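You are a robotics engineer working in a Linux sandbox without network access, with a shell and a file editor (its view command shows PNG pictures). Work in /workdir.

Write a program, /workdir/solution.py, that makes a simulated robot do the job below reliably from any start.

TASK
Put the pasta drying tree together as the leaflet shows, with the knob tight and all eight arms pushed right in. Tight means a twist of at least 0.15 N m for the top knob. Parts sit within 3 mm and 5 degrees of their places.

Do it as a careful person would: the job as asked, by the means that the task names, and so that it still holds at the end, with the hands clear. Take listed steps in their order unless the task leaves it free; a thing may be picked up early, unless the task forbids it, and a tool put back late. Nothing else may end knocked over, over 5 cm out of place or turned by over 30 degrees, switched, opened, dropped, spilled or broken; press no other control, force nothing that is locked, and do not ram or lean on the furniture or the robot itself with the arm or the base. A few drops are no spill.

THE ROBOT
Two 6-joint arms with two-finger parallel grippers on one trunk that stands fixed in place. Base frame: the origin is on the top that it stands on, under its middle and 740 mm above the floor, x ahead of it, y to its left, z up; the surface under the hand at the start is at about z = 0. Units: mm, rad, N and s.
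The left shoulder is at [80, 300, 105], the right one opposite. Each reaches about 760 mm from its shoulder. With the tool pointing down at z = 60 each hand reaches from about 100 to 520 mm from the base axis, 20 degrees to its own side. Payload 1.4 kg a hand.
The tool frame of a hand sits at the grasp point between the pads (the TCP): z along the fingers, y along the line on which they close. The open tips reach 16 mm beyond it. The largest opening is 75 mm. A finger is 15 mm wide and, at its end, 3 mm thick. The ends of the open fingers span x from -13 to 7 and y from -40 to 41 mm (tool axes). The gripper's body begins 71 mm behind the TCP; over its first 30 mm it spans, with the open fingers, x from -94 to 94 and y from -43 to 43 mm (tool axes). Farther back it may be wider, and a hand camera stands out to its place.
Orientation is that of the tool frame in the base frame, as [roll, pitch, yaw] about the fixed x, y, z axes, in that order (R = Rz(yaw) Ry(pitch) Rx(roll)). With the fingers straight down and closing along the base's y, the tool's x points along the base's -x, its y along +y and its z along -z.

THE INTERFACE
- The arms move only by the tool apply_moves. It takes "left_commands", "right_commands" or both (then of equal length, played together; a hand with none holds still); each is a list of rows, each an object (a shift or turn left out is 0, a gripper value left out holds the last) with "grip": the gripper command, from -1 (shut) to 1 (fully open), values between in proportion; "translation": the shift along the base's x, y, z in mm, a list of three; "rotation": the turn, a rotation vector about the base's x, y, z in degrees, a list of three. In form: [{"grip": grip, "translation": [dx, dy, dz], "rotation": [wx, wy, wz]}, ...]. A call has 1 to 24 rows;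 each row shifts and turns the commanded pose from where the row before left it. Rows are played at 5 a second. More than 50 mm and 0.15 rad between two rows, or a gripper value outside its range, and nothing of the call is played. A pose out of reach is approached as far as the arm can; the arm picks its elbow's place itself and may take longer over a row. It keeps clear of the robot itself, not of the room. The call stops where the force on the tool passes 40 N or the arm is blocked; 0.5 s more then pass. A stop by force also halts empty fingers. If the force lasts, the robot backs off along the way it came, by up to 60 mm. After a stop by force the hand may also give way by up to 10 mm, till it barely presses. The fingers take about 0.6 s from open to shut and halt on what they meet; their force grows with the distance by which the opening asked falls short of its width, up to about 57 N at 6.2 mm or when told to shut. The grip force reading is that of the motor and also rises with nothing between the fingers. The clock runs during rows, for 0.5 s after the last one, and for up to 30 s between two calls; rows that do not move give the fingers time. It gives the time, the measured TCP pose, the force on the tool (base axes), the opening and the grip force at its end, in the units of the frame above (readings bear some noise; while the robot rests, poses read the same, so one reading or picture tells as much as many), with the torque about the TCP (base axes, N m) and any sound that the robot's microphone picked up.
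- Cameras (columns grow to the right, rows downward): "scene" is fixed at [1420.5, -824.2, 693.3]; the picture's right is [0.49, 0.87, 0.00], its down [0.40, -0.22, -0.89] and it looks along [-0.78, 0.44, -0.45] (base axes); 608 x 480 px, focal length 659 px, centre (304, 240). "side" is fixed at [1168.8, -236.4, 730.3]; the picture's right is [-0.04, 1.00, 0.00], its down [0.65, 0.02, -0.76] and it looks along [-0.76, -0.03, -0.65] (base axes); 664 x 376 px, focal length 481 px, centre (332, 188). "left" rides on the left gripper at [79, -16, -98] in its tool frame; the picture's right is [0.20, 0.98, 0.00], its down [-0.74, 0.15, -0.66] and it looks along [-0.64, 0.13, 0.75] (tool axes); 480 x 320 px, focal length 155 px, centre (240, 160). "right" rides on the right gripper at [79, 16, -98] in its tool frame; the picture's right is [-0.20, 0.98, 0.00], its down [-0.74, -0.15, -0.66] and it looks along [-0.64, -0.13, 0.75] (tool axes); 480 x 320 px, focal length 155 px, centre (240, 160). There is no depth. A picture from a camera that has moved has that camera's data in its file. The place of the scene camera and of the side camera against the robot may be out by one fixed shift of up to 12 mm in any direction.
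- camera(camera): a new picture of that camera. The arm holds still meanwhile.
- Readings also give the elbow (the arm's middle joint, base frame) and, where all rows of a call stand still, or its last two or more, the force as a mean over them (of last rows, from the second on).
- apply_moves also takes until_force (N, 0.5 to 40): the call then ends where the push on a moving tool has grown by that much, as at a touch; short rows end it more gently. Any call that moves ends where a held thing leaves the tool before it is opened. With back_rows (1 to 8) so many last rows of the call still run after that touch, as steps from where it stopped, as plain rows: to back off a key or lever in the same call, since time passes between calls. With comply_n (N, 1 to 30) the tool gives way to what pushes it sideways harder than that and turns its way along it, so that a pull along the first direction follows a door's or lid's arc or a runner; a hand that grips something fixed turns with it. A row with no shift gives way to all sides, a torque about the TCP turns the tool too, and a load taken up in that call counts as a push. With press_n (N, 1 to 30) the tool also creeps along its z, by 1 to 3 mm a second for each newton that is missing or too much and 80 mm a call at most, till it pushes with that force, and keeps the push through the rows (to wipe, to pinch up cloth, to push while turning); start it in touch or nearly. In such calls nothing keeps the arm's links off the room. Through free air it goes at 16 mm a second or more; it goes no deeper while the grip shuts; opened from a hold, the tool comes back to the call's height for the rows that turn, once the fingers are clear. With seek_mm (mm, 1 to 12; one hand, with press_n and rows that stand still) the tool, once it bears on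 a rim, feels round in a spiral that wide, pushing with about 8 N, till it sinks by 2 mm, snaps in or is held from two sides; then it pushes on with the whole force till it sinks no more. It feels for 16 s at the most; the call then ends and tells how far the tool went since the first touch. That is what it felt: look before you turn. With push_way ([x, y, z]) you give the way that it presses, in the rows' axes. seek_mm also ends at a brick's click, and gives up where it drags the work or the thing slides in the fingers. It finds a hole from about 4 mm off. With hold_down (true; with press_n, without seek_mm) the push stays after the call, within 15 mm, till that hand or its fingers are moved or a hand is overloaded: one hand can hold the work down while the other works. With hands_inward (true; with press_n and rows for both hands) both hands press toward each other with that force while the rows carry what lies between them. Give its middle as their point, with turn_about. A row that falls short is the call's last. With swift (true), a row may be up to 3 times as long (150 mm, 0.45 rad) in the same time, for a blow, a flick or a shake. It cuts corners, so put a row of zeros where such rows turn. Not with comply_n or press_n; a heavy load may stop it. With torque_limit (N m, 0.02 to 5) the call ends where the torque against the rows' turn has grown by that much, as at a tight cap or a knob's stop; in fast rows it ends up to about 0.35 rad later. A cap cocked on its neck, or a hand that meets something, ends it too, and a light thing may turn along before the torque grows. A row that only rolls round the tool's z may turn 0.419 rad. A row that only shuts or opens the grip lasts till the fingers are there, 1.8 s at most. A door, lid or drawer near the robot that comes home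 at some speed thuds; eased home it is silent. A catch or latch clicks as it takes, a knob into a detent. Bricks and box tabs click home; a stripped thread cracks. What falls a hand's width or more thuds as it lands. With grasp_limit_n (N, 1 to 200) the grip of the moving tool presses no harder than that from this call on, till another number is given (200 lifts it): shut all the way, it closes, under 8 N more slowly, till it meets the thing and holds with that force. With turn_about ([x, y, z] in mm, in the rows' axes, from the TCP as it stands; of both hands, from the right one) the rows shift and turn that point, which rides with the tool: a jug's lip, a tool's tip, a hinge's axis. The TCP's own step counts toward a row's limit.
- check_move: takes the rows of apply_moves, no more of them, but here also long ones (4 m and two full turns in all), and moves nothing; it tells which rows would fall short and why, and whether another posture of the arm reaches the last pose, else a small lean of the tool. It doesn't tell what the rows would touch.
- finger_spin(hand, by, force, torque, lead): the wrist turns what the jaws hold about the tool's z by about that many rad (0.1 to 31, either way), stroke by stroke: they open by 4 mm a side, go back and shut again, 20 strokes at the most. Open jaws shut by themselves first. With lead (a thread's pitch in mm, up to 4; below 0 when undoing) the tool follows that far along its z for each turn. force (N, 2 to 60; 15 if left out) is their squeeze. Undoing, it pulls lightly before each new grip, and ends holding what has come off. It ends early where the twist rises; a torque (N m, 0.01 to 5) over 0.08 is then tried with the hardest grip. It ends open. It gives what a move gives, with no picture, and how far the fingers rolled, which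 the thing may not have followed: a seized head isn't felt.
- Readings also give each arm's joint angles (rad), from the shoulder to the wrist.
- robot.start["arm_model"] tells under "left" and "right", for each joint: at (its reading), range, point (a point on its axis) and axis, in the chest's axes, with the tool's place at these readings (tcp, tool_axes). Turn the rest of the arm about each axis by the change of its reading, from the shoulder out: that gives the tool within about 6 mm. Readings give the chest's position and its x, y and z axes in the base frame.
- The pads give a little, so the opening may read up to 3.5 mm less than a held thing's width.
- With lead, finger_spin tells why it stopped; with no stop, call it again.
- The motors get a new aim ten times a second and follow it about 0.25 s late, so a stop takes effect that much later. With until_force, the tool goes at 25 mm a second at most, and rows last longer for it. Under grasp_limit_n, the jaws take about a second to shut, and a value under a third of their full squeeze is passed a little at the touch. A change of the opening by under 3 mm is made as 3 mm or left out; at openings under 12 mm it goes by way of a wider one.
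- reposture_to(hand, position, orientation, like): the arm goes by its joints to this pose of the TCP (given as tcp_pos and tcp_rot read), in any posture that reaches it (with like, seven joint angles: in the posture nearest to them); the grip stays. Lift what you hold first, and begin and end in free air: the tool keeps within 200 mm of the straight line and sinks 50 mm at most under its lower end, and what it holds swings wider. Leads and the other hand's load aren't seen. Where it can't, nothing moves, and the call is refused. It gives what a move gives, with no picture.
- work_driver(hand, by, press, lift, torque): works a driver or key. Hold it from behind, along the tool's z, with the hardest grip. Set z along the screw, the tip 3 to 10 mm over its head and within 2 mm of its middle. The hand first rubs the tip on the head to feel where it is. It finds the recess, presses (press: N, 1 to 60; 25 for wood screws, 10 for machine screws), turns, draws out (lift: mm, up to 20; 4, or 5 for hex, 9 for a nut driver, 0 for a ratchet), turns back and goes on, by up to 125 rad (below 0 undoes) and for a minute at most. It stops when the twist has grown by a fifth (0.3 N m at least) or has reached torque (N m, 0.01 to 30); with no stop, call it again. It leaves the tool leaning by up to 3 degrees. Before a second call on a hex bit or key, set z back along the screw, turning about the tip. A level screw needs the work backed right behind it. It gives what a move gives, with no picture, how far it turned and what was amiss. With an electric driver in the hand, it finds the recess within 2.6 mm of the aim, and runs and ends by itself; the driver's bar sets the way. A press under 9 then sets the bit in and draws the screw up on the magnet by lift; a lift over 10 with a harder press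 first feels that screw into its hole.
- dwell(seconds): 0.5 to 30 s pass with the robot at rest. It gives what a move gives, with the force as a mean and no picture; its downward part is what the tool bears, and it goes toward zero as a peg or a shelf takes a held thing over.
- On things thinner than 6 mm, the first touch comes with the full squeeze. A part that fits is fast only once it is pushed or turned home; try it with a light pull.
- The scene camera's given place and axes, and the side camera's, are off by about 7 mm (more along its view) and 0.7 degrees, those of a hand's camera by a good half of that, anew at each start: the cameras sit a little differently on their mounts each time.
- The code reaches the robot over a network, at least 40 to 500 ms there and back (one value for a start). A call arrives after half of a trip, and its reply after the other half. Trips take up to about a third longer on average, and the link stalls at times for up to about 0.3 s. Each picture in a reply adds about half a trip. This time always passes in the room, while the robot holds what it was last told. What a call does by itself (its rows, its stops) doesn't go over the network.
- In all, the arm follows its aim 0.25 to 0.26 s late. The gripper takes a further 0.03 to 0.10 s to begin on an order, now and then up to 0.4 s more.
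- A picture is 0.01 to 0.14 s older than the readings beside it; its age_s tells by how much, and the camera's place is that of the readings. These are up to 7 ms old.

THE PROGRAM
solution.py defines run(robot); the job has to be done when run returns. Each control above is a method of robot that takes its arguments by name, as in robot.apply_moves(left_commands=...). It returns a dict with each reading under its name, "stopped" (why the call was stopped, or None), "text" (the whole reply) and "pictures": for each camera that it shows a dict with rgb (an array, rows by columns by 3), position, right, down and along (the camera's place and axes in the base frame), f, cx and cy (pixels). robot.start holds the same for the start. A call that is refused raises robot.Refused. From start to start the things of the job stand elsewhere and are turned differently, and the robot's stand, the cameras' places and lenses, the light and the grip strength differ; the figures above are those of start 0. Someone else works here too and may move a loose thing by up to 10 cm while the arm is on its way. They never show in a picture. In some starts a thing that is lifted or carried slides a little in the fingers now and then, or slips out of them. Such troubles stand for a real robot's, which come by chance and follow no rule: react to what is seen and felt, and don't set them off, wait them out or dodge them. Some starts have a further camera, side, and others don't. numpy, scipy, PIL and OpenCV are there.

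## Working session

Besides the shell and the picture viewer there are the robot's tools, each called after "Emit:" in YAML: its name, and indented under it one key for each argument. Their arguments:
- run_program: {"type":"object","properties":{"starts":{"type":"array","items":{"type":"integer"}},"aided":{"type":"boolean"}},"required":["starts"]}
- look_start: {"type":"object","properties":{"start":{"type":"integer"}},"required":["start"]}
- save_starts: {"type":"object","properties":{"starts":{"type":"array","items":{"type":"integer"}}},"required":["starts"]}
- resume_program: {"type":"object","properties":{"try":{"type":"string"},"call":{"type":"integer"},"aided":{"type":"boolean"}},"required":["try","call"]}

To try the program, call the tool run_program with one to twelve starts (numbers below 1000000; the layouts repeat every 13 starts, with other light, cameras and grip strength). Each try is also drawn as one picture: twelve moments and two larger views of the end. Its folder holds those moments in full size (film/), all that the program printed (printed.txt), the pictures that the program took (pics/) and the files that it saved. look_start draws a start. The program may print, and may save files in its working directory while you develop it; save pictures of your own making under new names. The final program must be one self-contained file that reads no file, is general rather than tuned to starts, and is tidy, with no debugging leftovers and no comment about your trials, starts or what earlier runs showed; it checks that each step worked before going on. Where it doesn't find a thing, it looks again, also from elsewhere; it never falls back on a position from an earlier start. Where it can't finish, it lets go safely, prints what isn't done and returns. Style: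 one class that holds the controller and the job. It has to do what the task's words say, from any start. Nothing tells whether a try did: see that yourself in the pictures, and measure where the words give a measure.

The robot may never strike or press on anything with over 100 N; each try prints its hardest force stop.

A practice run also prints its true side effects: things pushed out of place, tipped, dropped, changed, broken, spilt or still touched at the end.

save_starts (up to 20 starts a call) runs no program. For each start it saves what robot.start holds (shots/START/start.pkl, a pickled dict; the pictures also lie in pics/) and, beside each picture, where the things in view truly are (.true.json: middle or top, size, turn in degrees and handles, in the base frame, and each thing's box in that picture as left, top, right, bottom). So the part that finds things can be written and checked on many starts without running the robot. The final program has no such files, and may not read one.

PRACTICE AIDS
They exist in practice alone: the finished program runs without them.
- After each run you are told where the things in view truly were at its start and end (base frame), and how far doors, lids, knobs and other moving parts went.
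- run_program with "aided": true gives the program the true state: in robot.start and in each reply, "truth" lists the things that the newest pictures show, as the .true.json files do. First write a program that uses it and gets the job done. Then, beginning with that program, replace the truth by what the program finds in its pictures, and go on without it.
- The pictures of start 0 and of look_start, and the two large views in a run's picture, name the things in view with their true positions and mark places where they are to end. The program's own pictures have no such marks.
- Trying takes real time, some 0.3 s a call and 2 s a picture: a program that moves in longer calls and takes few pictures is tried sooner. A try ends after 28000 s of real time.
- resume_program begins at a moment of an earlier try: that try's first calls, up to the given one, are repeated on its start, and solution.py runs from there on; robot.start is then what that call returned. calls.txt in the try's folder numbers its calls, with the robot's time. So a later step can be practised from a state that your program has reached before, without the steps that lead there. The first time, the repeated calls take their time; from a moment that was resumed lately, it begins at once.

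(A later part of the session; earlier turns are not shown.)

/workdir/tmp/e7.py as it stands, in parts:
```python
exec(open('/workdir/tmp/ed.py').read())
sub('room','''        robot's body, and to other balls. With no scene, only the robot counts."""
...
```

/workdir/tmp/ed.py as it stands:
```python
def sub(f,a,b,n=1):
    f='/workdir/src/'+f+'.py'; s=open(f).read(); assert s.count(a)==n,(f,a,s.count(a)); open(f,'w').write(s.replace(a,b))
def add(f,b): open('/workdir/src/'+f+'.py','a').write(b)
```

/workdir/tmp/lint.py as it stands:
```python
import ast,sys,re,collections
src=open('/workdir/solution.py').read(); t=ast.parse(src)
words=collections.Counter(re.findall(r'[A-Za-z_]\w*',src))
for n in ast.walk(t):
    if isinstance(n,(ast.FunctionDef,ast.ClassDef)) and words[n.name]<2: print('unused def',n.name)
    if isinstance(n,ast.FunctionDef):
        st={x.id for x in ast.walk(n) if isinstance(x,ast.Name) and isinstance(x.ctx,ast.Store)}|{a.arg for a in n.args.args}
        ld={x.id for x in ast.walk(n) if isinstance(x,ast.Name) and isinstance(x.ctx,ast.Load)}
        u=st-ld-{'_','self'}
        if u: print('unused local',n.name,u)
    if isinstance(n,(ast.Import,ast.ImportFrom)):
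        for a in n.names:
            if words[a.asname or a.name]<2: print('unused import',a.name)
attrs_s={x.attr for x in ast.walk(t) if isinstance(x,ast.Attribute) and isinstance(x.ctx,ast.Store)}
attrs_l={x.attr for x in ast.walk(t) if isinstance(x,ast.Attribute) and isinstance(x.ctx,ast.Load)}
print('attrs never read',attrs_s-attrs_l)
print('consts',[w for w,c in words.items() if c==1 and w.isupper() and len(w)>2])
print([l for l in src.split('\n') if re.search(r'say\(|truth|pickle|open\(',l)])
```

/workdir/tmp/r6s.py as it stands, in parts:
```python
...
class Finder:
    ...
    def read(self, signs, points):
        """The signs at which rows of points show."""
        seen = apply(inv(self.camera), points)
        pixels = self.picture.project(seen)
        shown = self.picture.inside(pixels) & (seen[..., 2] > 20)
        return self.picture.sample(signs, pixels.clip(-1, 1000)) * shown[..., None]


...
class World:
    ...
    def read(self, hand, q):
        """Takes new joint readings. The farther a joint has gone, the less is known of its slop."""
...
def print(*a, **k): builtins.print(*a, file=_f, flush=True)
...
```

```bash
cd /workdir && cat src/arms.py
```

```text
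    # ------------------------------------------------------------ the arms of the tree

    SOCKETS = rz(circle(4)) @ shift(29, 0, 13) @ ry(np.pi / 2)  # at the mouth, with z outward and x downward
    DEPTH = 17

    def mouth(self, socket):
        return self.world.place(self.world.part[socket[0]]) @ self.SOCKETS[socket[1]]

    def aim_at(self, socket):
        """The pose of a dowel that is right in a socket, and the way out of there."""
        mouth = self.mouth(socket)
        return mouth @ shift(z=85 - self.DEPTH), 40 * mouth[:3, 2]

    def transfers(self, goals, starts):
        """What it costs to get a dowel to each rated goal from each rated start, directly or by way of the table."""
        leaving, taking = ([min(50, *(cost.min() for cost, _ in rated.values())) for rated in some]
                           for some in (goals, starts))
        direct = [[self.choose(self.world.dowels[0], start, goal)[0] for start in starts] for goal in goals]
        return np.minimum(direct, 40 + np.add.outer(leaving, taking))

    def pair(self):
        """The dowel and the socket to take next, such that those left over suit one another even if they come last."""
        world = self.world
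        sockets = [socket for socket, dowel in self.arms.items() if not dowel]
        due = [socket for socket in sockets if socket[0] == sockets[0][0]]
        for hand, dowel in self.held.items():
            if dowel:
                return dowel, min(due, key=lambda socket: self.twins(hand, *self.aim_at(socket))[1].min())
        dowels = [dowel for dowel in world.dowels if not dowel.fitted]
        for dowel in dowels:
            self.locate(dowel)

        def crowd(filled):
            return self.room.scene(dowels) + [(dowel.shape, self.aim_at(socket)[0]) for socket in filled]

        def rates_last(socket):
            others = set(due if socket in due else sockets) - {socket}
            return self.rates(dowels[0], *self.aim_at(socket), crowd(others))
        now = self.transfers([self.rates(dowels[-1], *self.aim_at(socket)) for socket in due],
                             [self.rates_here(loose) for loose in dowels])
        last = self.transfers([rates_last(socket) for socket in sockets],
                              [self.rates_here(loose, crowd(sockets)) for loose in dowels])
        last += 6 * ramp(np.array([norm((world.place(loose) - self.site)[:2, 3]) for loose in dowels]), 350, 150)

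        def total(choice):
            rest = np.delete(np.delete(last, choice[0], 0), choice[1], 1)
            return now[choice] + 0.7 * rest[linear_sum_assignment(rest)].sum()
        i, j = min(np.ndindex(now.shape), key=total)
        self.say('PAIR', sockets[i], world.dowels.index(dowels[j]), '%.1f' % now[i, j], last[linear_sum_assignment(last)].round()) #D
        return dowels[j], sockets[i]

    def add_arm(self):
        self.locate(self.world.part['post'])
        dowel, socket = self.pair()
        self.plant(self.fetch(dowel, *self.aim_at(socket)), socket)

    def plant(self, hand, socket):
        """Pushes the held dowel into a socket, following the tree as it gives way, until it goes no deeper."""
        world, dowel, hub = self.world, self.held[hand], self.world.part[socket[0]]
        mouth = self.mouth(socket)
        seat = inv(mouth) @ self.twin(hand, *self.aim_at(socket))
        tip, lift = apply(inv(seat), -self.DEPTH * EZ), 0.6

        def tool(depth):
            return self.mouth(socket) @ moved(seat, (-lift * (depth < 9), 0, self.DEPTH - depth)) @ inv(dowel.pose)

        def offset():
            """How far the dowel's tip is above, beside and inside the mouth."""
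            return apply(inv(self.mouth(socket)) @ world.place(dowel), tip) * [-1, 1, -1]

        def look():
            world.jog(hub, 0.9)
            world.jog(dowel, 0.4)
            self.look(*cameras)
            self.say('  pushed', offset(), self.truth_in(hub, self.SOCKETS[socket[1]])) #D
            return offset()[2]

        def push():
            """Pushes from just before the mouth. True if the tip gets to the bottom."""
            start, before = self.mouth(socket), 0
            self.ease(hand, tool(5))
            for count in range(11):
                depth = look()
                short, given = self.DEPTH - depth, -(inv(start) @ self.mouth(socket))[2, 3]
                self.say('   given %.1f' % given) #D
                if (short < 0.7 and given > 2) or (short < 3.2 and depth - before < 1 and given > max(6, 4 * short - 2)):
                    return True
                if given > 20 or (depth < 0 and (given > 12 or count > 3)):
                    break
                goal, before = tool(depth + np.clip(13 - given, 1, 6)), depth
                self.slide(hand, blend(world.place(hand), goal, np.array(0.45)))
                self.settle(hand, goal, 0.8)
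            return False

        def insert():
            for _ in range(3):
                self.slide(hand, tool(-8))
                self.centre(hand, partial(tool, -8), tip, mouth[:3, 2], cameras)
                sag = self.sag[hand].copy()
                try:
                    if push():
                        return
                finally:
                    self.sag[hand] = sag
                self.slide(hand, moved(world.place(hand), (20 + max(offset()[2], 0)) * mouth[:3, 2]))
                look()
            raise Failure("an arm doesn't go right in")

        planned = tool(-30)
        self.travel(hand, planned, tool(25))
        self.examine(hand)
        across = unit(np.cross(world.place(world.cameras[hand])[:3, 3] - mouth[:3, 3], mouth[:3, 2]))
        cameras = self.watch(hand, apply(mouth, np.outer((2, 14, 40), EZ)),
                             [tool(-30), tool(25), tool(20) @ shift(z=-self.BACK)], 110,
                             lambda away: 3 * (away @ across) ** 2 - 3 * (away @ mouth[:3, 2] - 0.45) ** 2)
        self.confirm(hub, cameras, planned, partial(tool, -30))
        self.say('PLANT', hand, socket, cameras, offset(), ik(hand, tool(0)) / DEG) #D
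        try:
            self.slide(hand, tool(-24))
            insert()
        except Failure:
            if self.held[hand]:
                self.back_out(hand, tool(-30))
            world.jog(hub)
            raise
        pivot = self.SOCKETS[socket[1]] @ shift(z=-8)
        world.reset(dowel, hub, pivot @ ry(3 * DEG) @ shift(z=93 - self.DEPTH), sigmas((0.2, 0.2, 1.5), 0.1),
                    scatter(sigmas((0, 0, 0.3), (0.3, 0.3, 0)), shift(z=-76)))
        world.loosen(dowel, sigmas(0, (1, 1, 0)), world.place(hub) @ pivot)
        self.release(hand, self.gape(12, mouth[:3, 2]))
        world.jog(hub)
        self.expect(dowel, *cameras)
        self.say('PLANTED', socket, '%.1f' % self.depth(socket, dowel), self.truth_in(hub, self.SOCKETS[socket[1]])) #D
        self.arms[socket], dowel.fitted, self.checked = dowel, True, False

    def depth(self, socket, dowel):
        return -(inv(self.mouth(socket)) @ self.world.place(dowel) @ shift(z=-85))[2, 3]

    def check_arms(self):
        """Looks at each arm once more. It may have swung in its socket; if it is gone or has crept out, it has to be
        put in again."""
        world = self.world
        for dowel in self.arms.values():
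            world.loosen(dowel, sigmas((0, 0, 2.5), 0))
        seen = Counter()
        for socket, dowel in self.arms.items():
            for _ in range(4):
                if seen[dowel] < 2:
                    world.loosen(dowel, sigmas(0, (2, 0.5, 0)), self.mouth(socket) @ shift(z=-8))
                    seen.update(self.look_at(apply(self.mouth(socket), 70 * EZ), 170, 300))
        for socket, dowel in self.arms.items():
            self.say('CHECK', socket, seen[dowel], dowel.misses, '%.1f' % self.depth(socket, dowel), self.truth_in(world.part[socket[0]], self.SOCKETS[socket[1]])) #D
            gone = not seen[dowel] and dowel.misses > 1
            if gone or self.depth(socket, dowel) < self.DEPTH - 3.7:
                self.arms[socket], dowel.fitted = None, False
            if gone:
                world.lose(dowel)
        self.checked = True

    # ------------------------------------------------------------ the job

    def todo(self):
        """The steps that aren't done yet, in the leaflet's order."""
        part = self.world.part
        steps = [('look over the table', self.explored, self.explore),
                 ('lay the lower foot', part['lower foot'].fitted, self.lay_foot)]
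        steps += [(f'fit the {name}', part[name].fitted, self.start_knob if name == 'knob' else partial(self.fit, name))
                  for name in self.JOINTS]
        steps += [('tighten the knob', self.tight, self.tighten)]
        steps += [(f'push in arm {i + 1}', i < sum(map(bool, self.arms.values())), self.add_arm) for i in range(8)]
        steps += [('check the arms', self.checked, self.check_arms)]
        return [(name, step) for name, done, step in steps if not done]

    def recover(self):
        """Gets the arms out of the way after a failure, and takes a fresh look."""
        world = self.world
        if self.working:
            self.room.shunned[self.working[0]].append(self.working[1])
        self.call('dwell', seconds=1)
        with suppress(Failure):
            self.check_holds()
        if self.explored:
            for hand in HANDS:
                with suppress(Failure):
                    self.park(hand)
            self.look(*world.cameras)

    def finish(self):
        """Puts down what is still held and draws both arms back."""
        for hand in HANDS if self.explored else ():
            for _ in range(3):
                with suppress(Failure):
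                    if self.held[hand]:
                        self.put(hand, self.spots(self.held[hand], 400))
                    self.park(hand)
                    break

    def assemble(self):
        tries, failure = Counter(), None
        while (todo := self.todo()) and tries[todo[0][0]] < self.TRIES:
            name, step = todo[0]
            tries[name] += 1
            self.say('STEP', name, tries[name]) #D
            try:
                if failure:
                    self.recover()
                self.working = None
                step()
                self.room.forgive()
                failure = None
            except Failure as error:
                failure = error
                self.say('FAILURE', error) #D
        self.finish()
        if todo:
            print(f"Not done: {', '.join(name for name, _ in todo)}.", f'At the last try {failure}.' if failure else '')


def run(robot):
    Assembler(robot).assemble()
```

```bash
cd /workdir && cat src/job.py; cat mk.sh; ps aux | grep r5.py
```

```text
    # ------------------------------------------------------------ choosing grasps

    BACK, UP = 58, 40 * EZ

    @staticmethod
    def gape(width, way=EZ):
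        """The opening with which the fingers come to a thing of this width and leave it, by the way that it moves."""
        return min(75.0, width + (22 if width > 20 else 12 if unit(way)[2] > 0.5 else 34))

    def strain(self, hand, stages, opening, scene):
        """What it costs to pass through tool poses (stage, choice); infinite where it can't be done."""
        q = ik(hand, stages)
        spare = leeway(self.world.rough_readings(hand, stages)).min(0) / self.room.LEEWAY
        cost = np.where(spare > 0.6, 12 * ramp(spare, 5, 0) ** 3 + 25 * ramp(spare, 1, 0.6), np.inf)
        wrists = (stages @ pose(p=-TOOL))[..., :2, 3]
        own, other = (norm(wrists - BASE[side][:2]).min(0) for side in (hand, OTHER[hand]))
        cost += 4 * ramp(own, 150, 50) ** 2 + 14 * ramp(other, 150, 80) ** 2
        cost += 2 * ramp(q[..., 2].min(0), 55 * DEG, 20 * DEG) ** 2
        cost += 6 * ramp(np.abs(q[..., 4]).max(0), 55 * DEG, 85 * DEG) ** 2
        for failed in self.room.shunned[hand]:
            cost += 5 * ramp(norm((q[0] - failed) * JOINT_REACH), 150, 30)
        room, balls = np.full(len(cost), np.inf), hand_balls(hand, opening)
        others = [self.world.arm_balls(OTHER[hand])] * (self.bracing == OTHER[hand])
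        for stage in q:
            fit = np.isfinite(cost)
            if fit.any():
                room[fit] = np.minimum(room[fit], self.room.rooms(hand, stage[fit], balls, scene, others).min(1))
                cost[room < -2 - self.room.slack] = np.inf
        return cost + 5 * ramp(room, 12, 0) ** 2 + 25 * ramp(room, 2, -2) + 8 * ramp(room, -2, -10)

    def fitness(self, hand, tools, way, width, scene):
        """The cost of tool poses at which a part is taken or left. If it moves sideways, the camera has to lead."""
        sideways = unit(way)[2] < 0.5
        cost, leads = np.full(len(tools), np.inf), (tools[:, :3, 0] @ unit(way) <= -0.4) | ~sideways
        T = tools[leads]
        stages = np.array([T, T @ shift(z=-self.BACK), moved(T, way)])
        cost[leads] = self.strain(hand, stages, self.gape(width, way), scene)
        return cost + sideways * (3 * ramp(tools[:, :3, 2] @ unit(way), -0.35, 0.1) + 2 * tools[:, 2, 1] ** 2)

    def rate(self, hand, part, places, way, scene):
        """For each grasp of a part: the least cost of having it at one of these places, from where it moves by
        way, and the grasp's symmetric twin that has this cost."""
        poses, widths, *_ = part.shape.grasps
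        twins = part.shape.symmetries[:, None] @ poses
        tools = (np.reshape(places, (-1, 1, 1, 4, 4)) @ twins).reshape(-1, len(poses), 4, 4)
        cost = np.full(tools.shape[:2], np.inf)
        for width in np.unique(widths):
            chosen = (widths == width) & (tools[..., 2, 2] < 0.6)
            cost[chosen] = self.fitness(hand, tools[chosen], way, width, scene)
        return cost.min(0), twins[cost.argmin(0) % len(twins), np.arange(len(poses))]

    def rates(self, part, places, way=UP, scene=None):
        return {hand: self.rate(hand, part, places, way, scene or self.room.scene([part])) for hand in HANDS}

    def rates_here(self, part, scene=None):
        return self.rates(part, self.world.place(part), self.way_out(part), scene)

    def way_out(self, part):
        """The move that frees a part: out of its socket, or upward and, from the end of an arm's reach, nearer."""
        place = self.world.place(part)[:3, 3]
        if part.parent and part.root().fitted:
            return 40 * unit((place - self.world.place(part.parent)[:3, 3]) * [1, 1, 0])
        inward = min((base - place for base in BASE.values()), key=norm)
        return self.UP + 20 * unit(inward) * (norm(inward) > 660 and not part.parent)

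    @staticmethod
    def choose(part, start, goal):
        """The best grasp to take a part from one rated place to another: its cost, hand, pose, width and squaring."""
        _, widths, costs, squarings = part.shape.grasps
        totals = {hand: costs + start[hand][0] + goal[hand][0] for hand in HANDS}
        hand = min(totals, key=lambda hand: totals[hand].min())
        best = totals[hand].argmin()
        return totals[hand][best], hand, start[hand][1][best], widths[best], squarings[best]

    def twins(self, hand, goals, way):
        """Goals for the held part with their symmetric twins, and what each costs."""
        part = self.held[hand]
        goals = (np.reshape(goals, (-1, 1, 4, 4)) @ part.shape.symmetries).reshape(-1, 4, 4)
        return goals, self.fitness(hand, goals @ inv(part.pose), way, self.width[hand], self.room.scene([part]))

    def twin(self, hand, goals, way):
        """That one of the goals and their twins which best suits the part as it is held."""
        goals, cost = self.twins(hand, goals, way)
        if np.isinf(cost.min()):
            raise Failure(f"the {self.held[hand].name} can't be put in its place as it is held")
        return goals[cost.argmin()]

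    def spots(self, part, count):
        """Some poses in which a part could lie on the table, clear of everything and of the tree's site."""
        rng, room, shape, n = self.rng, self.room, part.shape, 4000
        spots = shift(rng.uniform(80, 620, n), rng.uniform(-700, 220, n)) @ rz(rng.uniform(0, 2 * np.pi, n))
        spots = spots @ np.array(shape.rests)[rng.integers(len(shape.rests), size=n)]
        centres, radii = carry(spots, shape.balls), shape.balls[:, 3]
        apart = np.minimum(room.lookup(room.table, centres[..., :2]), norm(centres - self.site[:3, 3]) - 125)
        for other, T in room.scene([part]):
            apart = np.minimum(apart, to_boxes(apply(inv(T), centres), other.boxes))
        return spots[np.argsort(-np.minimum((apart - radii).min(1), 30), kind='stable')[:count]]

    # ------------------------------------------------------------ taking and leaving

    def fetch(self, part, goals, way=UP):
        """Gets a part into a hand that can take it to one of the goals. If need be it is laid down on the way, best
        far from the table's edge."""
        for hand, held in self.held.items():
            if held is part and self.twins(hand, goals, way)[1].min() < 20:
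                return hand
            if held:
                self.put(hand, self.spots(held, 400))
        for fair in (14, 20, 26, 32):
            self.locate(part)
            start, goal = self.rates_here(part), self.rates(part, goals, way)
            direct, detours = self.choose(part, start, goal), []
            for spot in self.spots(part, 150) if direct[0] > fair else ():
                between = self.rates(part, spot)
                first = self.choose(part, start, between)
                extra = 5 + 4 * ramp(self.room.lookup(self.room.top, spot[None, :2, 3])[0], 200, 60)
                detours.append((first[0] + min(self.choose(part, between, goal)[0], 1000) + extra, first, spot))
                if detours[-1][0] < fair:
                    break
            cost, first, spot = min(detours, key=lambda detour: detour[0], default=(np.inf, None, None))
            self.say('FETCH', part.name, 'direct %.1f' % direct[0], direct[1], 'detour %.1f' % cost, first and (round(first[0], 1), first[1], spot[:3, 3])) #D
            if min(direct[0], cost) > 2 * fair:
                self.scout(apply(self.world.place(part), part.shape.middle))
                self.room.slack = min(self.room.slack + 1, 8)
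            elif direct[0] < cost:
                self.pick(direct[1], part, *direct[2:])
                return direct[1]
            else:
                self.pick(first[1], part, *first[2:])
                self.put(first[1], spot)
        raise Failure(f'there is no way to grasp the {part.name}')

    def take(self, hand, part, grasp, width, opening, force):
        """Closes the fingers on a part, with the tool at a pose in the part's frame."""
        world = self.world
        planned = world.place(part) @ grasp
        self.say('TAKE', hand, part.name, untwist(grasp) * U, ik(hand, planned) / DEG) #D
        self.grip(hand, opening)
        self.travel(hand, planned @ shift(z=-self.BACK), planned)
        if not self.expect(part, hand):
            part.strayed = not part.fitted
            raise Failure(f"the {part.name} doesn't show")
        tool = world.place(part) @ grasp
        self.say('hover', untwist(inv(planned) @ tool) * U, np.sqrt(np.diag(world.doubt(part, hand))) * U) #D
        if gap(tool, planned)[0] > 15 or gap(tool, planned)[1] > 8 * DEG:
            raise Failure(f'the {part.name} has moved')
        try:
            self.approach(hand, tool, 24 * tool[:3, 2])
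            self.expect(part, hand)
            miss, turn = gap(world.place(hand), world.place(part) @ grasp)
            self.say('at grasp', untwist(inv(world.place(hand)) @ world.place(part) @ grasp) * U) #D
            if miss > 12 or turn > 8 * DEG:
                raise Failure(f'the {part.name} has moved')
            self.home_in(hand, world.place(part) @ grasp, 0 if part.fitted else 3, 3.5, 4)
            if not width - 5 < self.grip(hand, 0, force) < width + 3:
                raise Failure(f'the fingers missed the {part.name}')
        except Failure:
            self.release(hand, opening)
            world.jog(part, 3)
            raise

    def pick(self, hand, part, grasp, width, squaring):
        """Takes a part and lifts it."""
        world, way = self.world, self.way_out(part)
        self.take(hand, part, grasp, width, self.gape(width, way), 8 if part.name == 'dowel' else 40)
        world.hold(part, hand)
        part.pose, grasp = inv(squaring) @ part.pose, grasp @ squaring
        world.loosen(part, sigmas((0.7, 4, 0.7), (4, 1.5, 4)), world.place(hand))
        world.constrain(part, hand, grasp, world.place(hand), sigmas((np.inf, 0.4, np.inf), (0.5, np.inf, 0.5)))
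        self.held[hand], self.width[hand] = part, width
        self.slide(hand, moved(world.place(hand), way))
        self.examine(hand)
        self.say('lifted', world.opening[hand], untwist(part.pose @ grasp) * U, np.sqrt(np.diag(world.doubt(part, hand))) * U) #D

    def examine(self, hand):
        """Finds how the held part sits in the fingers, where it may have slid."""
        part = self.held[hand]
        for scale in (0.5, 5, 12):
            self.world.jog(part, scale)
            if part in self.look(hand):
                return
        self.call('dwell', seconds=0.5)
        self.check_holds()
        if part.misses > 1:
            raise Failure(f"the {part.name} doesn't show in the fingers")

    def release(self, hand, opening):
        self.held[hand] = None
        self.grip(hand, opening)
        self.back_out(hand, self.world.place(hand) @ shift(z=-self.BACK))

    def put(self, hand, goals):
        """Sets the held part down on the table, or just above it if the fingertips reach below the part."""
        world, part = self.world, self.held[hand]
        short = min((0, 4, 8, 12, 16, 20, 35),
                    key=lambda up: 3 * up + self.twins(hand, moved(goals, up * EZ), self.UP)[1].min())
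        goal = self.twin(hand, moved(goals, short * EZ), self.UP)
        self.travel(hand, moved(goal, self.UP) @ inv(part.pose), goal @ inv(part.pose))
        with suppress(Failure):
            self.examine(hand)
        self.check_holds()
        self.slide(hand, moved(goal, -1.5 * EZ) @ inv(part.pose))
        self.say('put', part.name, untwist(inv(goal) @ world.place(part)) * U) #D
        world.lay(part, moved(goal, -short * EZ), sigmas((4, 4, 0), (0, 0, 2.5)))
        self.release(hand, self.gape(self.width[hand]))
        self.expect(part, hand)

    # ------------------------------------------------------------ the feet, the post and what goes on it

    def choose_site(self):
        """Where the lower foot is to lie, and the parts that are in the way there. The tree mustn't come between
        an arm and the parts that it has to fetch, and the post should go in without being laid down again."""
        world, room, post = self.world, self.room, self.world.part['post']
        x, y, yaw = grid(np.arange(200, 440, 15), np.arange(-280, 40, 15), circle(24)[:12])
        sites, foot = shift(x, y) @ rz(yaw), world.part['lower foot'].shape.balls[:, :3]
        cross = carry(sites, np.vstack([foot, apply(rz(np.pi / 2), foot)]))
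        cost = np.hypot(x - 310, y + 100) / 20 + 100 * ramp(room.lookup(room.table, cross[..., :2]).min(1), 25, 5)
        nearness = {}
        for part in (part for part in world.parts if part.name != 'lower foot'):
            T, balls = world.place(part), cross[:, :len(foot) * (1 if part.name == 'upper foot' else 2)]
            nearness[part] = ramp(to_boxes(apply(inv(T), balls), part.shape.boxes).min(1), 40, 20)
            cost += (8 if part.name in world.part else 100) * nearness[part]
            if part.name not in ('upper foot', 'post', 'dowel'):
                nearer = min(BASE.values(), key=lambda base: norm(base - T[:3, 3]))
                reach = to_segment(sites[:, :3, 3], nearer, T[:3, 3])
                cost += 12 * ramp(reach, 230 if part.name == 'rack' else 150, 50) ** 2
        start, totals = self.rates_here(post), {}
        for i in np.argsort(cost)[:150]:
            goal = self.rates(post, sites[i] @ shift(z=2))
            totals[i] = cost[i] + min(self.choose(post, start, goal)[0], 12 + min(goal['right'][0].min(), 12))
        best = min(totals, key=totals.get)
        self.say('site', totals[best], x[best], y[best], yaw[best] / DEG, [(p.name, n[best]) for p, n in nearness.items() if n[best]]) #D
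        return sites[best], [part for part, near in nearness.items() if near[best] > 0.5]

    def lay_foot(self):
        """Clears a site that both arms reach well, and lays the lower foot there."""
        world, foot = self.world, self.world.part['lower foot']
        for body in world.bodies:
            if body.shape:
                self.locate(body)
        self.site, blockers = self.choose_site()
        for part in blockers:
            spots = self.spots(part, 40)
            self.put(self.fetch(part, spots), spots)
        self.put(self.fetch(foot, self.site), self.site)
        foot.fitted = True

    def watch(self, hand, points, tools, near, liking):
        """Brings the other hand's camera to where it shows these points, if it can. Gives the cameras that do."""
        watched = self.view(OTHER[hand], points, near, near + 130, liking, [self.arm_at(hand, tools)])
        return [hand] + [OTHER[hand]] * watched

    def confirm(self, base, cameras, planned, tool):
        """Makes sure that the part on which the held one is to go is still there: tool has to give the planned pose."""
        if not self.expect(base, *cameras):
            self.look(*2 * self.overheads)
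        miss, turn = gap(planned, tool())
        if miss > 25 or turn > 15 * DEG or not base.root().known:
            raise Failure(f'the {base.name} has moved')

    def mate(self, hand, joint, seat):
        """Lowers the held part into a twin of its seat, watched by both hands. Where it sticks, it is lifted a little,
        lined up anew and tried a little to one side. Gives the cameras that show it."""
        world, part, base = self.world, self.held[hand], self.world.part[joint.base]
        nose = (joint.mouth - joint.depth) * EZ
        tip, above, home = apply(inv(seat), nose), joint.clear + 12, min(3.5, 0.8 * joint.depth)

        def tool(height, aside=0j):
            return world.place(base) @ moved(seat, (aside.real, aside.imag, height)) @ inv(part.pose)

        def offset():
            return apply(inv(world.place(base)) @ world.place(part), tip) - nose

        def lower(aim, aside):
            """Goes down, in short steps while the part lags. Gives the height at which it stops."""
            height, step = aim, 11
            for count in range(16):
                aim -= step
                self.ease(hand, tool(aim, aside))
                sunk, height = height - offset()[2], offset()[2]
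                self.say('  eased', round(aim), np.round(aside, 1), offset(), self.reply[hand + '_ft_force']) #D
                if height < 0.7 * home or (count and sunk < 2):
                    break
                step = min(18 if sunk > step - 3.5 else 6, height + 4)
            world.jog(base, 0.5)
            world.jog(part, 0.5)
            self.look(*cameras)
            self.say('  looked', offset()) #D
            return offset()[2]

        planned = tool(above)
        self.travel(hand, planned, tool(0))
        self.examine(hand)
        mouth = apply(world.place(base), np.outer(joint.mouth + np.array([-12, 0, 12]), EZ))
        own = unit(world.place(world.cameras[hand])[:3, 3] - mouth[1])
        cameras = self.watch(hand, mouth, [tool(joint.depth), tool(0), tool(above)], 130,
                             lambda away: -3 * (away @ own) ** 2 - 2 * away[:, 2] ** 2)
        self.confirm(base, cameras, planned, partial(tool, above))
        self.say('MATE', part.name, cameras, offset(), ik(hand, tool(0)) / DEG) #D
        try:
            height = joint.depth
            self.slide(hand, tool(above), tool(height + 5))
            sight = complex(*apply(inv(world.place(base)), world.place(world.cameras[cameras[-1]])[:3, 3])[:2])
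            for aside in self.ASIDE * sight / abs(sight):
                self.centre(hand, partial(tool, height + 5, aside), tip, EZ, cameras)
                height = lower(height + 5, aside)
                if height < home:
                    return cameras
                height = min(height, joint.depth + 2)
                self.slide(hand, moved(world.place(hand), 4 * EZ), tool(height + 5))
            raise Failure(f"the {part.name} doesn't go in")
        except Failure:
            if self.held[hand]:
                self.back_out(hand, tool(above))
            else:
                self.seat(part, joint, [hand])
            raise

    def seat(self, part, joint, cameras):
        """Leaves a part in its seat, and makes sure that it stays there."""
        world, hand = self.world, cameras[0]
        world.reset(part, world.part[joint.base], joint.seat, sigmas(0.5, 0.7),
                    scatter(sigmas((0.25, 0.25, 0.05), joint.play)))
        self.release(hand, self.gape(self.width[hand]))
        world.jog(part, 0.5)
        if part not in self.look(*cameras) and part not in self.look_at(apply(world.place(part), part.shape.middle)):
            self.expect(part, *HANDS)
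        self.say('SEATED', part.name, part.misses, untwist(inv(joint.seat) @ part.pose) * U, self.true(part.name)) #D
        part.fitted = True

    def fit(self, name):
        world, joint = self.world, self.JOINTS[name]
        part, base, way = world.part[name], world.part[joint.base], (joint.clear + 12) * EZ
        self.locate(base)
        hand = self.fetch(part, world.place(base) @ joint.seat, way)
        seat = inv(world.place(base)) @ self.twin(hand, world.place(base) @ joint.seat, way)
        self.seat(part, joint, self.mate(hand, joint, seat))
#!/bin/bash
# mk.sh dev [checkpoint] | final
cd /workdir/src; ALL="kin.py shapes.py picture.py finder.py world.py room.py control.py job.py knob.py arms.py"
if [ "$1" = final ]; then cat $ALL | grep -v ' #D$' > ../solution.py
else cat $ALL dev.py > ../solution.py; [ -n "$2" ] && echo "RESUME = '/workdir/runs/$2'" >> ../solution.py; fi
python3 -m py_compile ../solution.py
agent    19088  0.0  0.0   4320  2616 ?        S    20:05   0:00 grep r5.py
```

```bash
cd /workdir && python3 - <<'E'
exec(open('tmp/ed.py').read())
sub('arms', """                if (short < 0.7 and given > 2) or (short < 3.2 and depth - before < 1 and given > max(6, 4 * short - 2)):
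""", """                stalled = depth - before < 1 and given > max(6, 4 * short - 2)
                if (short < 0.7 and given > 2) or (short < 3.2 and stalled):
""")
E
./mk.sh final && python3 tmp/lint.py; ./mk.sh dev; wc -l tmp/rA.txt tmp/rC.txt; cat tmp/rA.txt tmp/rC.txt | awk '{print}' | grep -v "unknown \[\]" | head; cat tmp/rA.txt tmp/rC.txt | sed 's/.*err //' | sort -n -k2 | tail -4; cat tmp/r5.py | head -30
```

```text
attrs never read set()
consts ['CV_32F', 'INTER_LINEAR', 'BORDER_REPLICATE', 'MORPH_OPEN']
[]
  28 tmp/rA.txt
  28 tmp/rC.txt
  56 total
10.7 12.7 unknown [] leaflet 0.92 table 5581 blocked 7077 23s
11.9 13.3 unknown [] leaflet 0.92 table 5581 blocked 7366 26s
12.0 13.5 unknown [] leaflet 0.87 table 5540 blocked 7313 24s
12.5 13.8 unknown [] leaflet 0.91 table 5222 blocked 7359 19s
# offline test of explore() on the recorded pictures of past runs
exec(open('/workdir/tmp/r2.py').read().split("if __name__")[0])
exec(compile(''.join(open(f'/workdir/src/{f}.py').read() for f in ('control','job','knob','arms')),'asm','exec'))
class Off(Assembler):
    def say(self,*a): self.said=a
    def rise(self,*a): pass
    grip=follow=rise
    def record(self,camera):
        s=next(s for s in self.shots if s['cam']==camera); self.shots=[x for x in self.shots if x is not s]
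        self.reply=[r for n,k,r in self.log if n<s['n'] and k=='apply_moves'][-1]
        return camera,s,self.reply
half=int(sys.argv[1])
for run in sys.argv[2:] or RUNS[::-1][half::2]:
    start,shots=cached(run)
    class R: Refused=KeyError
    R.start=start; d=Off(R); d.shots=shots; d.log=pickle.load(open(f'/workdir/runs/{run}/log.pkl','rb'))['log']; t0=time.time()
    try: d.explore()
    except StopIteration: print(run,'short'); continue
    E=errors(d.world,layout_truth(int(run.split('start')[1])%13)); e=[x[1] if x[1] is not None else 999 for x in E]
    print(run,d.said,'err %.1f %.1f'%(np.median(e),max(e)),'unknown',[b.name for b in d.world.bodies if b.shape and not b.root().known],'leaflet %.2f'%d.room.leaflet_fit[0],'table',(d.room.table>0).sum(),'blocked',(d.room.heights>0).sum(),'%.0fs'%(time.time()-t0),flush=True)
    cv2.imwrite(f'/workdir/tmp/ex/{run}.png',showmap(d.room,layout_truth(int(run.split('start')[1])%13)))
```

```bash
cd /workdir && cat src/control.py
```

```text
# ---------------------------------------------------------------- the controller and the job

class Failure(Exception):
    """A step didn't work."""


class NoWay(Failure):
    """An arm can't get to where it is wanted."""


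# A part's seat is a pose in its base's frame. Coming from above, it meets the base at the height of the mouth when
# it is still depth above that seat, and passes over the base from clear on. Seated, it can turn by play degrees.
Joint = namedtuple('Joint', 'base seat mouth depth clear play')


class Assembler:
    """Drives the two arms and builds the tree."""

    JOINTS = {'upper foot': Joint('lower foot', rz(np.pi / 2), 30, 30, 30, (0, 0, 0.3)),
              'post': Joint('upper foot', shift(z=2), 30, 28, 28, (1, 1, 0.4)),
              'pale hub': Joint('post', shift(z=208), 290, 82, 92, (0.2, 0.2, 0.5)),
              'collar': Joint('post', shift(z=234), 290, 56, 66, (0, 0, 0)),
              'dark hub': Joint('post', shift(z=264) @ rz(np.pi / 4), 290, 26, 36, (0.2, 0.2, 0.5)),
              'knob': Joint('post', shift(z=298), 300, 2, 10, (0.2, 0.2, 0))}
    ASIDE = np.array([0, 0, 1.5, -1.5, 1.2j, -1.2j, 3, -3])  # along and across the line of sight
    TRIES = 8

    DITHER = np.repeat([1.55, -1.42, 1.29, -1.17, 1.05, -0.94, 0.83, -0.72, 0.6, -0.45, 0, 0], 2)[:-1]
    DITHER_WAYS = np.array([1, 1, -1, 1, -1, 1])
    PARKED = {hand: DEG * np.array([(azimuth, *bend, 72, 0, 0) for bend in ((-12, 65), (-28, 70), (15, 60), (-18, 48))
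                                    for azimuth in ways])
              for hand, ways in zip(HANDS, ((10, 30, 55, -5), (-25, -10, -40, -60, 5, 20)))}
    STATIONS = {'right': ((-30, -1), (0, -1), (30, -1), (25, 1), (-10, 1), (-45, 1)),
                'left': ((-70, -1), (-40, -1), (-10, -1), (20, -1))}

    def __init__(self, robot):
        self.robot, self.reply = robot, robot.start
        self.rng = np.random.default_rng(0)
        self.world = World(robot.start, self.rng)
        self.room = Room(self.world, self.rng)
        self.overheads = [camera for camera in self.world.cameras if camera not in HANDS]
        self.aim = {hand: read_pose(robot.start, hand) for hand in HANDS}
        self.sag, self.adrift = {hand: np.zeros(6) for hand in HANDS}, set()
        self.trail = {hand: deque(maxlen=24) for hand in HANDS}
        self.held, self.width = dict.fromkeys(HANDS), {}
        self.bracing = self.working = self.site = None
        self.arms = dict.fromkeys((hub, i) for hub in ('pale hub', 'dark hub') for i in range(4))
        self.explored = self.tight = self.checked = False

    # ------------------------------------------------------------ moving

    def call(self, name, **arguments):
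        try:
            self.reply = getattr(self.robot, name)(**arguments)
        except self.robot.Refused as refused:
            raise Failure(str(refused)) from refused
        self.world.hear(self.reply)
        return self.reply

    def rows(self, hand, commands):
        """The rows for joint commands, rounded as the robot takes them, and the commanded pose at which they end."""
        aim, rows = self.aim[hand], []
        for T in fk(hand, commands):
            step, turn = (T - aim)[:3, 3].round(1), (rotvec(T @ inv(aim)) / DEG).round(2)
            aim = pose(Rotation.from_rotvec(turn * DEG).as_matrix() @ aim[:3, :3], aim[:3, 3] + step)
            rows.append({'translation': step.tolist(), 'rotation': turn.tolist()})
        return rows, aim

    def send(self, hand, rows, aim, **options):
        """Plays rows that end at a commanded pose. False if they are cut short, which leaves that pose adrift."""
        reply = self.call('apply_moves', **{hand + '_commands': rows}, **options)
        halted = reply['stopped'] or 'out of reach' in reply['text']
        self.aim[hand] = read_pose(reply, hand) if halted else aim
        if halted:
            self.adrift.add(hand)
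        return not halted and 'leant on' not in reply['text']

    def play(self, hand, commands, vetted=True):
        """Plays joint commands, one for each row; long steps are split."""
        q = np.vstack([ik(hand, self.aim[hand]), np.clip(commands, Q_LOW + 0.02, Q_HIGH - 0.02)])
        far, turn = gap(fk(hand, q[:-1]), fk(hand, q[1:]))
        splits = np.ceil(np.maximum(far / 46, turn / 0.138) + 1e-9)
        times = np.concatenate([i + np.arange(1, n + 1) / n for i, n in enumerate(splits)])
        q = np.array([np.interp(times, np.arange(len(q)), joint) for joint in q.T]).T
        for first in range(0, len(q), 24):
            batch = q[first:first + 24]
            if vetted:
                self.vet(hand, batch)
            played = self.send(hand, *self.rows(hand, batch))
            self.check_holds()
            if not played:
                raise Failure(f'a move of the {hand} arm was hindered')

    def vet(self, hand, commands):
        """Asks the robot about moves that pass close to itself, and keeps farther from what it objects to."""
        world, room = self.world, self.room
        if room.rooms(hand, commands, hand_balls(hand, 75), None, [world.arm_balls(OTHER[hand])]).min() < 40:
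            text = self.robot.check_move(**{hand + '_commands': self.rows(hand, commands)[0]})['text']
            short = re.search(r'fall short: row (\d+)', text)
            if short:
                if 'other arm' in text:
                    room.elbow_room += 10
                else:
                    room.body_room += 3
                    room.refused[hand].append(ik(hand, world.arm(hand, commands[int(short.group(1)) - 1])[0]))
                raise NoWay(f'the {hand} arm would come too near the robot')

    def check_holds(self):
        for hand, part in self.held.items():
            if part and self.world.opening[hand] < self.width[hand] - 5:
                self.held[hand] = None
                self.world.lose(part)
                raise Failure(f'the {part.name} slipped out of the fingers')

    def effort(self, hand, q):
        """How far the command has to lie beyond the readings to carry the load."""
        frames, part, torque = chain(hand, q), self.held[hand], 0
        if part:
            torque = torques(frames, apply(frames[-1] @ part.pose, part.shape.middle), part.shape.weight * EZ)
        return SAG + self.sag[hand] + torque / STIFFNESS

    def track(self, hand, readings):
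        """Commands that lead the readings by the joints' friction."""
        q = self.world.joints[hand]
        lead = np.clip((ik(hand, self.aim[hand]) - self.effort(hand, q) - q) / friction(hand, q), -1, 1)
        commands = []
        for wanted in readings:
            lead, q = np.clip(lead + (wanted - q) / (0.12 * DEG), -1, 1), wanted
            commands.append(q + self.effort(hand, q) + friction(hand, q) * lead)
        return np.array(commands)

    def follow(self, hand, path, pace=42.0, vetted=True):
        """Goes through true joint angles, slowly at both ends."""
        readings = np.array([self.world.joints[hand]] + [self.world.readings_for(hand, T) for T in fk(hand, path[1:])])
        marks = np.r_[0, np.cumsum(norm(np.diff(readings, axis=0) * JOINT_REACH) + 1e-6)]
        stops = [0.0]
        while stops[-1] < marks[-1]:
            stops.append(stops[-1] + min(pace, 8 + stops[-1], 5 + 0.45 * (marks[-1] - stops[-1])))
        stops += [marks[-1]] * 2
        if marks[-1] > 0.5:
            readings = np.array([np.interp(stops[1:], marks, joint) for joint in readings.T]).T
            self.play(hand, self.track(hand, readings), vetted)

    def slide(self, hand, *poses, pace=18.0, vetted=True):
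        """Goes in straight lines through true tool poses."""
        stops = [self.world.place(hand)]
        for T in poses:
            stops += list(blend(stops[-1], T, np.linspace(0, 1, int(gap(stops[-1], T)[0] / 15) + 2)[1:]))
        self.follow(hand, ik(hand, np.array(stops)), pace, vetted)

    def back_out(self, hand, *poses):
        """Slides out of a tight place, as far as the robot allows, and goes on if that is cut short."""
        for _ in range(3):
            with suppress(Failure):
                return self.slide(hand, *poses, vetted=False)

    def shake(self, hand, readings, lag=0):
        """Goes to some readings with a dying shake, which frees the joints of their friction."""
        strokes = np.outer(self.DITHER, friction(hand, readings) * self.DITHER_WAYS)
        self.play(hand, readings + self.effort(hand, readings) + strokes + lag)

    def realign(self, hand):
        """If a move was cut short, finds the commanded pose again from where a shake leaves the arm."""
        if hand in self.adrift:
            self.sag[hand] = np.zeros(6)
            self.shake(hand, self.world.joints[hand])
            self.aim[hand] = fk(hand, self.world.joints[hand] + self.effort(hand, self.world.joints[hand]))
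            self.adrift.discard(hand)

    def settle(self, hand, T, learning=0.6):
        """Comes to rest at a true pose, and learns from what is left how far the joints sag there."""
        wanted = self.world.readings_for(hand, T)
        self.shake(hand, wanted)
        self.sag[hand] += learning * np.clip(wanted - self.world.joints[hand], -DEG, DEG)

    def home_in(self, hand, T, *limits):
        """Settles at a true pose once for each limit that the hand is farther off than, in mm or in degrees."""
        for limit in limits:
            miss, turn = gap(self.world.place(hand), T)
            if miss > limit or turn > limit * DEG:
                self.settle(hand, T)

    def ease(self, hand, T):
        """Goes a short way straight to a true pose, without lagging aside."""
        wanted = self.world.readings_for(hand, T)
        self.shake(hand, wanted, np.outer(ramp(np.arange(len(self.DITHER)), 13, 0), self.world.joints[hand] - wanted))

    def centre(self, hand, tool, tip, way, cameras):
        """Lines up the held part's tip with a way that it is to go; tool gives the pose for that, as last seen."""
        def miss():
            point = apply(self.held[hand].pose, tip)
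            return norm(np.cross(apply(self.world.place(hand), point) - apply(tool(), point), way))
        for _ in range(3):
            for _ in range(3):
                self.settle(hand, tool())
                if miss() < 0.9:
                    break
            self.look(*cameras)
            self.say('  centred %.1f' % miss()) #D
            if miss() < 1.2:
                break

    def approach(self, hand, T, way):
        """Comes to a true pose along a way, and on the last stretch makes up for what the arm lags."""
        self.slide(hand, moved(T, -1.5 * way), moved(T, -way))
        self.sag[hand] += np.clip(self.world.readings_for(hand, moved(T, -way)) - self.world.joints[hand], -DEG, DEG)
        self.slide(hand, T)

    def grip(self, hand, opening, force=200):
        self.send(hand, [{'grip': float(np.clip(opening / 37.5 - 1, -1, 1))}] * 2, self.aim[hand], grasp_limit_n=force)
        return self.world.opening[hand]

    def posture(self, hand):
        return ik(hand, self.world.place(hand))

    def carried(self, hand, opening):
        """The balls of a hand and of what it holds, in the tool's frame."""
        part, balls = self.held[hand], [hand_balls(hand, opening)]
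        if part:
            balls.append(np.column_stack([carry(part.pose, part.shape.balls), part.shape.balls[:, 3]]))
        return np.vstack(balls)

    def arm_at(self, hand, tools):
        """The balls of an arm and of what it holds, at these tool poses."""
        centres, radii = arm_balls(chain(hand, ik(hand, np.array(tools))), self.carried(hand, 75))
        return centres.reshape(-1, 3), np.tile(radii, len(tools))

    def freedom(self, hand, reserved=()):
        """The room that an arm has at any joint angles, as things stand and with some balls reserved."""
        return partial(self.room.rooms, hand, carried=self.carried(hand, self.world.opening[hand]),
                       scene=self.room.scene([self.held[hand]]), others=[self.world.arm_balls(OTHER[hand]), *reserved])

    def go(self, hand, goal, must=True):
        """Goes to true joint angles by a free way; if it must, slowly by a narrow one. If the tree is missed at its
        place, it is looked for first."""
        foot = self.world.part['lower foot']
        if foot.fitted and not foot.known:
            self.look(*self.overheads)
        for margin in (22, 16, 11) if must else (22,):
            for _ in range(4):
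                path = self.room.route(self.posture(hand), goal, self.freedom(hand), self.trail[hand], margin)
                if path is None:
                    break
                self.sag[hand] *= np.exp(-norm(path[-1] - path[0]))
                with suppress(NoWay):
                    self.follow(hand, path, 2 * margin - 2)
                    self.trail[hand].extend(np.hstack(np.linspace(path[:-1], path[1:], 4)[1:]).reshape(-1, 6))
                    return self.realign(hand)
        raise NoWay(f'there is no free way for the {hand} arm')

    def park(self, hand, reserved=()):
        """Draws an arm up and out of the other one's way."""
        rooms = np.minimum(self.freedom(hand, reserved)(self.PARKED[hand]), (30, 30, 30, 45))
        self.go(hand, self.PARKED[hand][(3 * rooms[:, :3].min(1) + rooms[:, 3]).argmax()])

    def travel(self, hand, *tools):
        """Goes to the first of some tool poses; the other arm makes room for all of them, unless it is bracing."""
        q, other = ik(hand, np.array(tools)), OTHER[hand]
        self.working = hand, q[-1]
        if self.bracing != other:
            if self.freedom(hand)(q)[:, 3].min() > 20:
                with suppress(NoWay):
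                    return self.go(hand, q[0], must=False)
            reserved = [self.arm_at(hand, tools)]
            try:
                self.park(other, reserved)
            except NoWay:
                self.park(hand)
                self.park(other, reserved)
        self.go(hand, q[0])

    # ------------------------------------------------------------ looking

    def snap(self, camera):
        return self.world.develop(camera, self.robot.camera(camera=camera)['pictures'][camera])

    def look(self, *cameras):
        """Takes pictures; gives the parts that they show where these are thought to be."""
        return set().union(*(self.world.see(camera, self.snap(camera)) for camera in cameras))

    def expect(self, part, *cameras):
        """True if a part, or the tree that it is built into, shows in its place; a dowel may lie askew there. If it
        plainly isn't there, the step fails."""
        world, root = self.world, part.root()
        signs = {other for other in world.family(root) if part.fitted and other.fitted} | {part}
        for _ in range(3):
            if signs & self.look(*cameras):
                return True
            if part in world.dowels:
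                world.loosen(part, sigmas((2.5, 2.5, 1), (2, 2, 0)))
        if part.misses > 1:
            self.look(*self.overheads)
        if part.misses > 1:
            if not part.fitted:
                world.lose(root if root.misses > 1 and not root.fitted else part)
            raise Failure(f"the {part.name} isn't where it was")
        return False

    def view(self, hand, targets, near, far, liking, reserved=()):
        """Takes a hand's camera to where it shows these points, clear of reserved balls. True if it got there."""
        candidates = self.room.viewpoints(hand, targets.mean(0), near, far, liking)[:350]
        if not len(candidates):
            return False
        candidates = candidates[self.freedom(hand, reserved)(candidates).min(1) > 18][:40]
        shown = [self.world.shows(hand, T, targets) for T in fk(hand, candidates)]
        for i in np.argsort(np.arange(len(shown)) / 120 - np.array(shown))[:3]:
            if shown[i] >= 0.5:
                with suppress(NoWay):
                    self.go(hand, candidates[i], must=False)
                    return True
        return False

    def overlook(self, place, near, far, side=0 * EZ):
        """Takes the nearest hand that can to where it looks down on a place, best from one side. Gives that hand."""
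        ring = place + 40 * rz(circle(6))[:, :3, 0]
        for hand in sorted(HANDS, key=lambda hand: norm(BASE[hand] - place) + 1000 * bool(self.held[hand])):
            if self.view(hand, ring, near, far, lambda away: 3 * away @ (EZ + side)):
                return hand
        return None

    def look_at(self, place, near=200, far=330):
        """Looks down on a place; gives the parts seen."""
        hand = self.overlook(place, near, far)
        return self.chart(hand, self.snap(hand)) if hand else set()

    def scout(self, place, near=250, far=450, sought=()):
        """Looks at a place from all round, and maps the room anew. Gives a finder for each picture."""
        finders = []
        for side in rz(circle(4))[:, :3, 0]:
            if hand := self.overlook(place, near, far, 0.6 * side):
                self.chart(hand, picture := self.snap(hand))
                finders.append(self.world.finder(hand, picture, sought))
        self.room.remap()
        return finders

    def locate(self, part):
        """Looks for a thing until its place is known: where it was last, at patches that weren't made out, and
        all over the table. A part that has strayed may lean on others, and is looked at from all round."""
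        world, room, root = self.world, self.room, part.root()
        if root.known and not root.strayed:
            return
        last = apply(world.place(root), root.shape.middle) * [1, 1, 0]
        self.look(*world.cameras)
        cells = [np.r_[cell, 0] for cell in room.cells[::20, ::20][room.table[::20, ::20] > 0]]
        hints = [hint for some in world.hints.values() for hint in some if room.lookup(room.table, hint[None, :2]) > 0]
        hints, cells = (sorted(some, key=lambda place: norm(place - last)) for some in (hints, cells))
        likely = [last] * root.strayed + hints
        for i, place in enumerate(likely + cells):
            self.say('SEARCH', root.name, place, root.known) #D
            if not root.known:
                self.look_at(place)
            if root.strayed and len(world.family(root)) == 1 and (root.known or i < min(3, len(likely))):
                self.trace(root, apply(world.place(root), root.shape.middle) if root.known else place)
            if root.known:
                root.strayed = False
                return
        raise Failure(f"the {root.name} isn't to be found")

    def trace(self, part, place):
        """Finds how a part lies near a place, even if it isn't flat on the table."""
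        world, room = self.world, self.room
        if finders := self.scout(place * [1, 1, 0], 200, 330, [part]):
            litter = Litter(part.shape, finders, place, partial(room.lookup, room.top), room.scene([part]), self.rng)
            T = litter.find([world.place(part)] if part.known else [])
            self.say('TRACE', part.name, part.known, len(finders), T is not None and (apply(T, part.shape.middle), T[2, :3])) #D
            if T is not None:
                world.lay(part, T, sigmas(1.5, 1.5))

    def rise(self, hand):
        """Goes up from the start, leaning the tool as the wrist needs it. An arm that is swung aside keeps its hand
        narrow and turned away from the middle of the table."""
        start, azimuth = read_pose(self.reply, hand), self.world.joints[hand][0]
        facing = rz(azimuth)
        heights = np.linspace(start[2, 3], 345, 12)
        lean = facing @ ry(-np.interp(heights, (start[2, 3], 250, 345), (0, 34, 55)) * DEG) @ inv(facing)
        commands = ik(hand, moved(lean @ pose(start[:3, :3]), start[:3, 3] + np.outer(heights - start[2, 3], EZ)))
        commands += azimuth * np.outer(ramp(np.arange(12), -1, 2), (0.15, 0, 0, 0, -0.16, -0.6))
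        self.grip(hand, 4)
        self.play(hand, np.vstack([commands[:1], commands, commands[-1:], commands[-1:]]))

    def chart(self, camera, picture):
        self.room.note(camera, picture)
        return self.world.see(camera, picture)

    def record(self, camera):
        """Takes a picture to be kept with the readings of its time."""
        return camera, self.robot.camera(camera=camera)['pictures'][camera], self.reply

    def sweep(self):
        """Takes each hand's camera over the table, above all that stands there. Gives the records."""
        records = []
        for hand, stations in self.STATIONS.items():
            for azimuth, side in stations:
                with suppress(NoWay):
                    goal = np.array([azimuth, 1, 72, 75, -29 * side, 108 * side]) * DEG
                    self.follow(hand, np.array([self.posture(hand), goal]), 60)
                    records.append(self.record(hand))
        return records

    def explore(self):
        """Finds the parts and maps the table. As a false match in the first picture would lead all later ones astray,
        the pictures are studied in several orders, and the order in which most parts are seen again is kept."""
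        for hand in HANDS:
            if self.world.place(hand)[2, 3] < 300:
                self.rise(hand)
            self.grip(hand, 75)
        start = self.robot.start
        first = {camera: (camera, shot, start) for camera, shot in start['pictures'].items()}
        far, near = [self.record(camera) for camera in self.overheads], [self.record(hand) for hand in HANDS]
        swept = self.sweep()
        near = [first.pop(hand) for hand in HANDS] + near + swept
        merits = {}
        for order in (far + near, far[::-1] + near[::-1], near + far, near[::-1] + far[::-1]):
            world = World(start, self.rng)
            merits[world] = sum(len(world.see(*seen)) for seen in world.recall(order))
        self.say('ORDERS', list(merits.values())) #D
        self.world = max(merits, key=merits.get)
        self.room = Room(self.world, self.rng)
        for seen in self.world.recall([*first.values(), *far, *swept]):
            self.room.note(*seen)
        self.world.hear(self.reply)
        self.room.remap()
        self.explored = True
```

```bash
cd /workdir && pkill -f "tmp/r5.py"; rm -rf bak/src_045; cp -r src bak/src_045; ./mk.sh dev; python3 -c "print([(s,s%13) for s in (73,75,76,78,80,81,82,83,84,87)])"
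```

```text
[(73, 8), (75, 10), (76, 11), (78, 0), (80, 2), (81, 3), (82, 4), (83, 5), (84, 6), (87, 9)]
```

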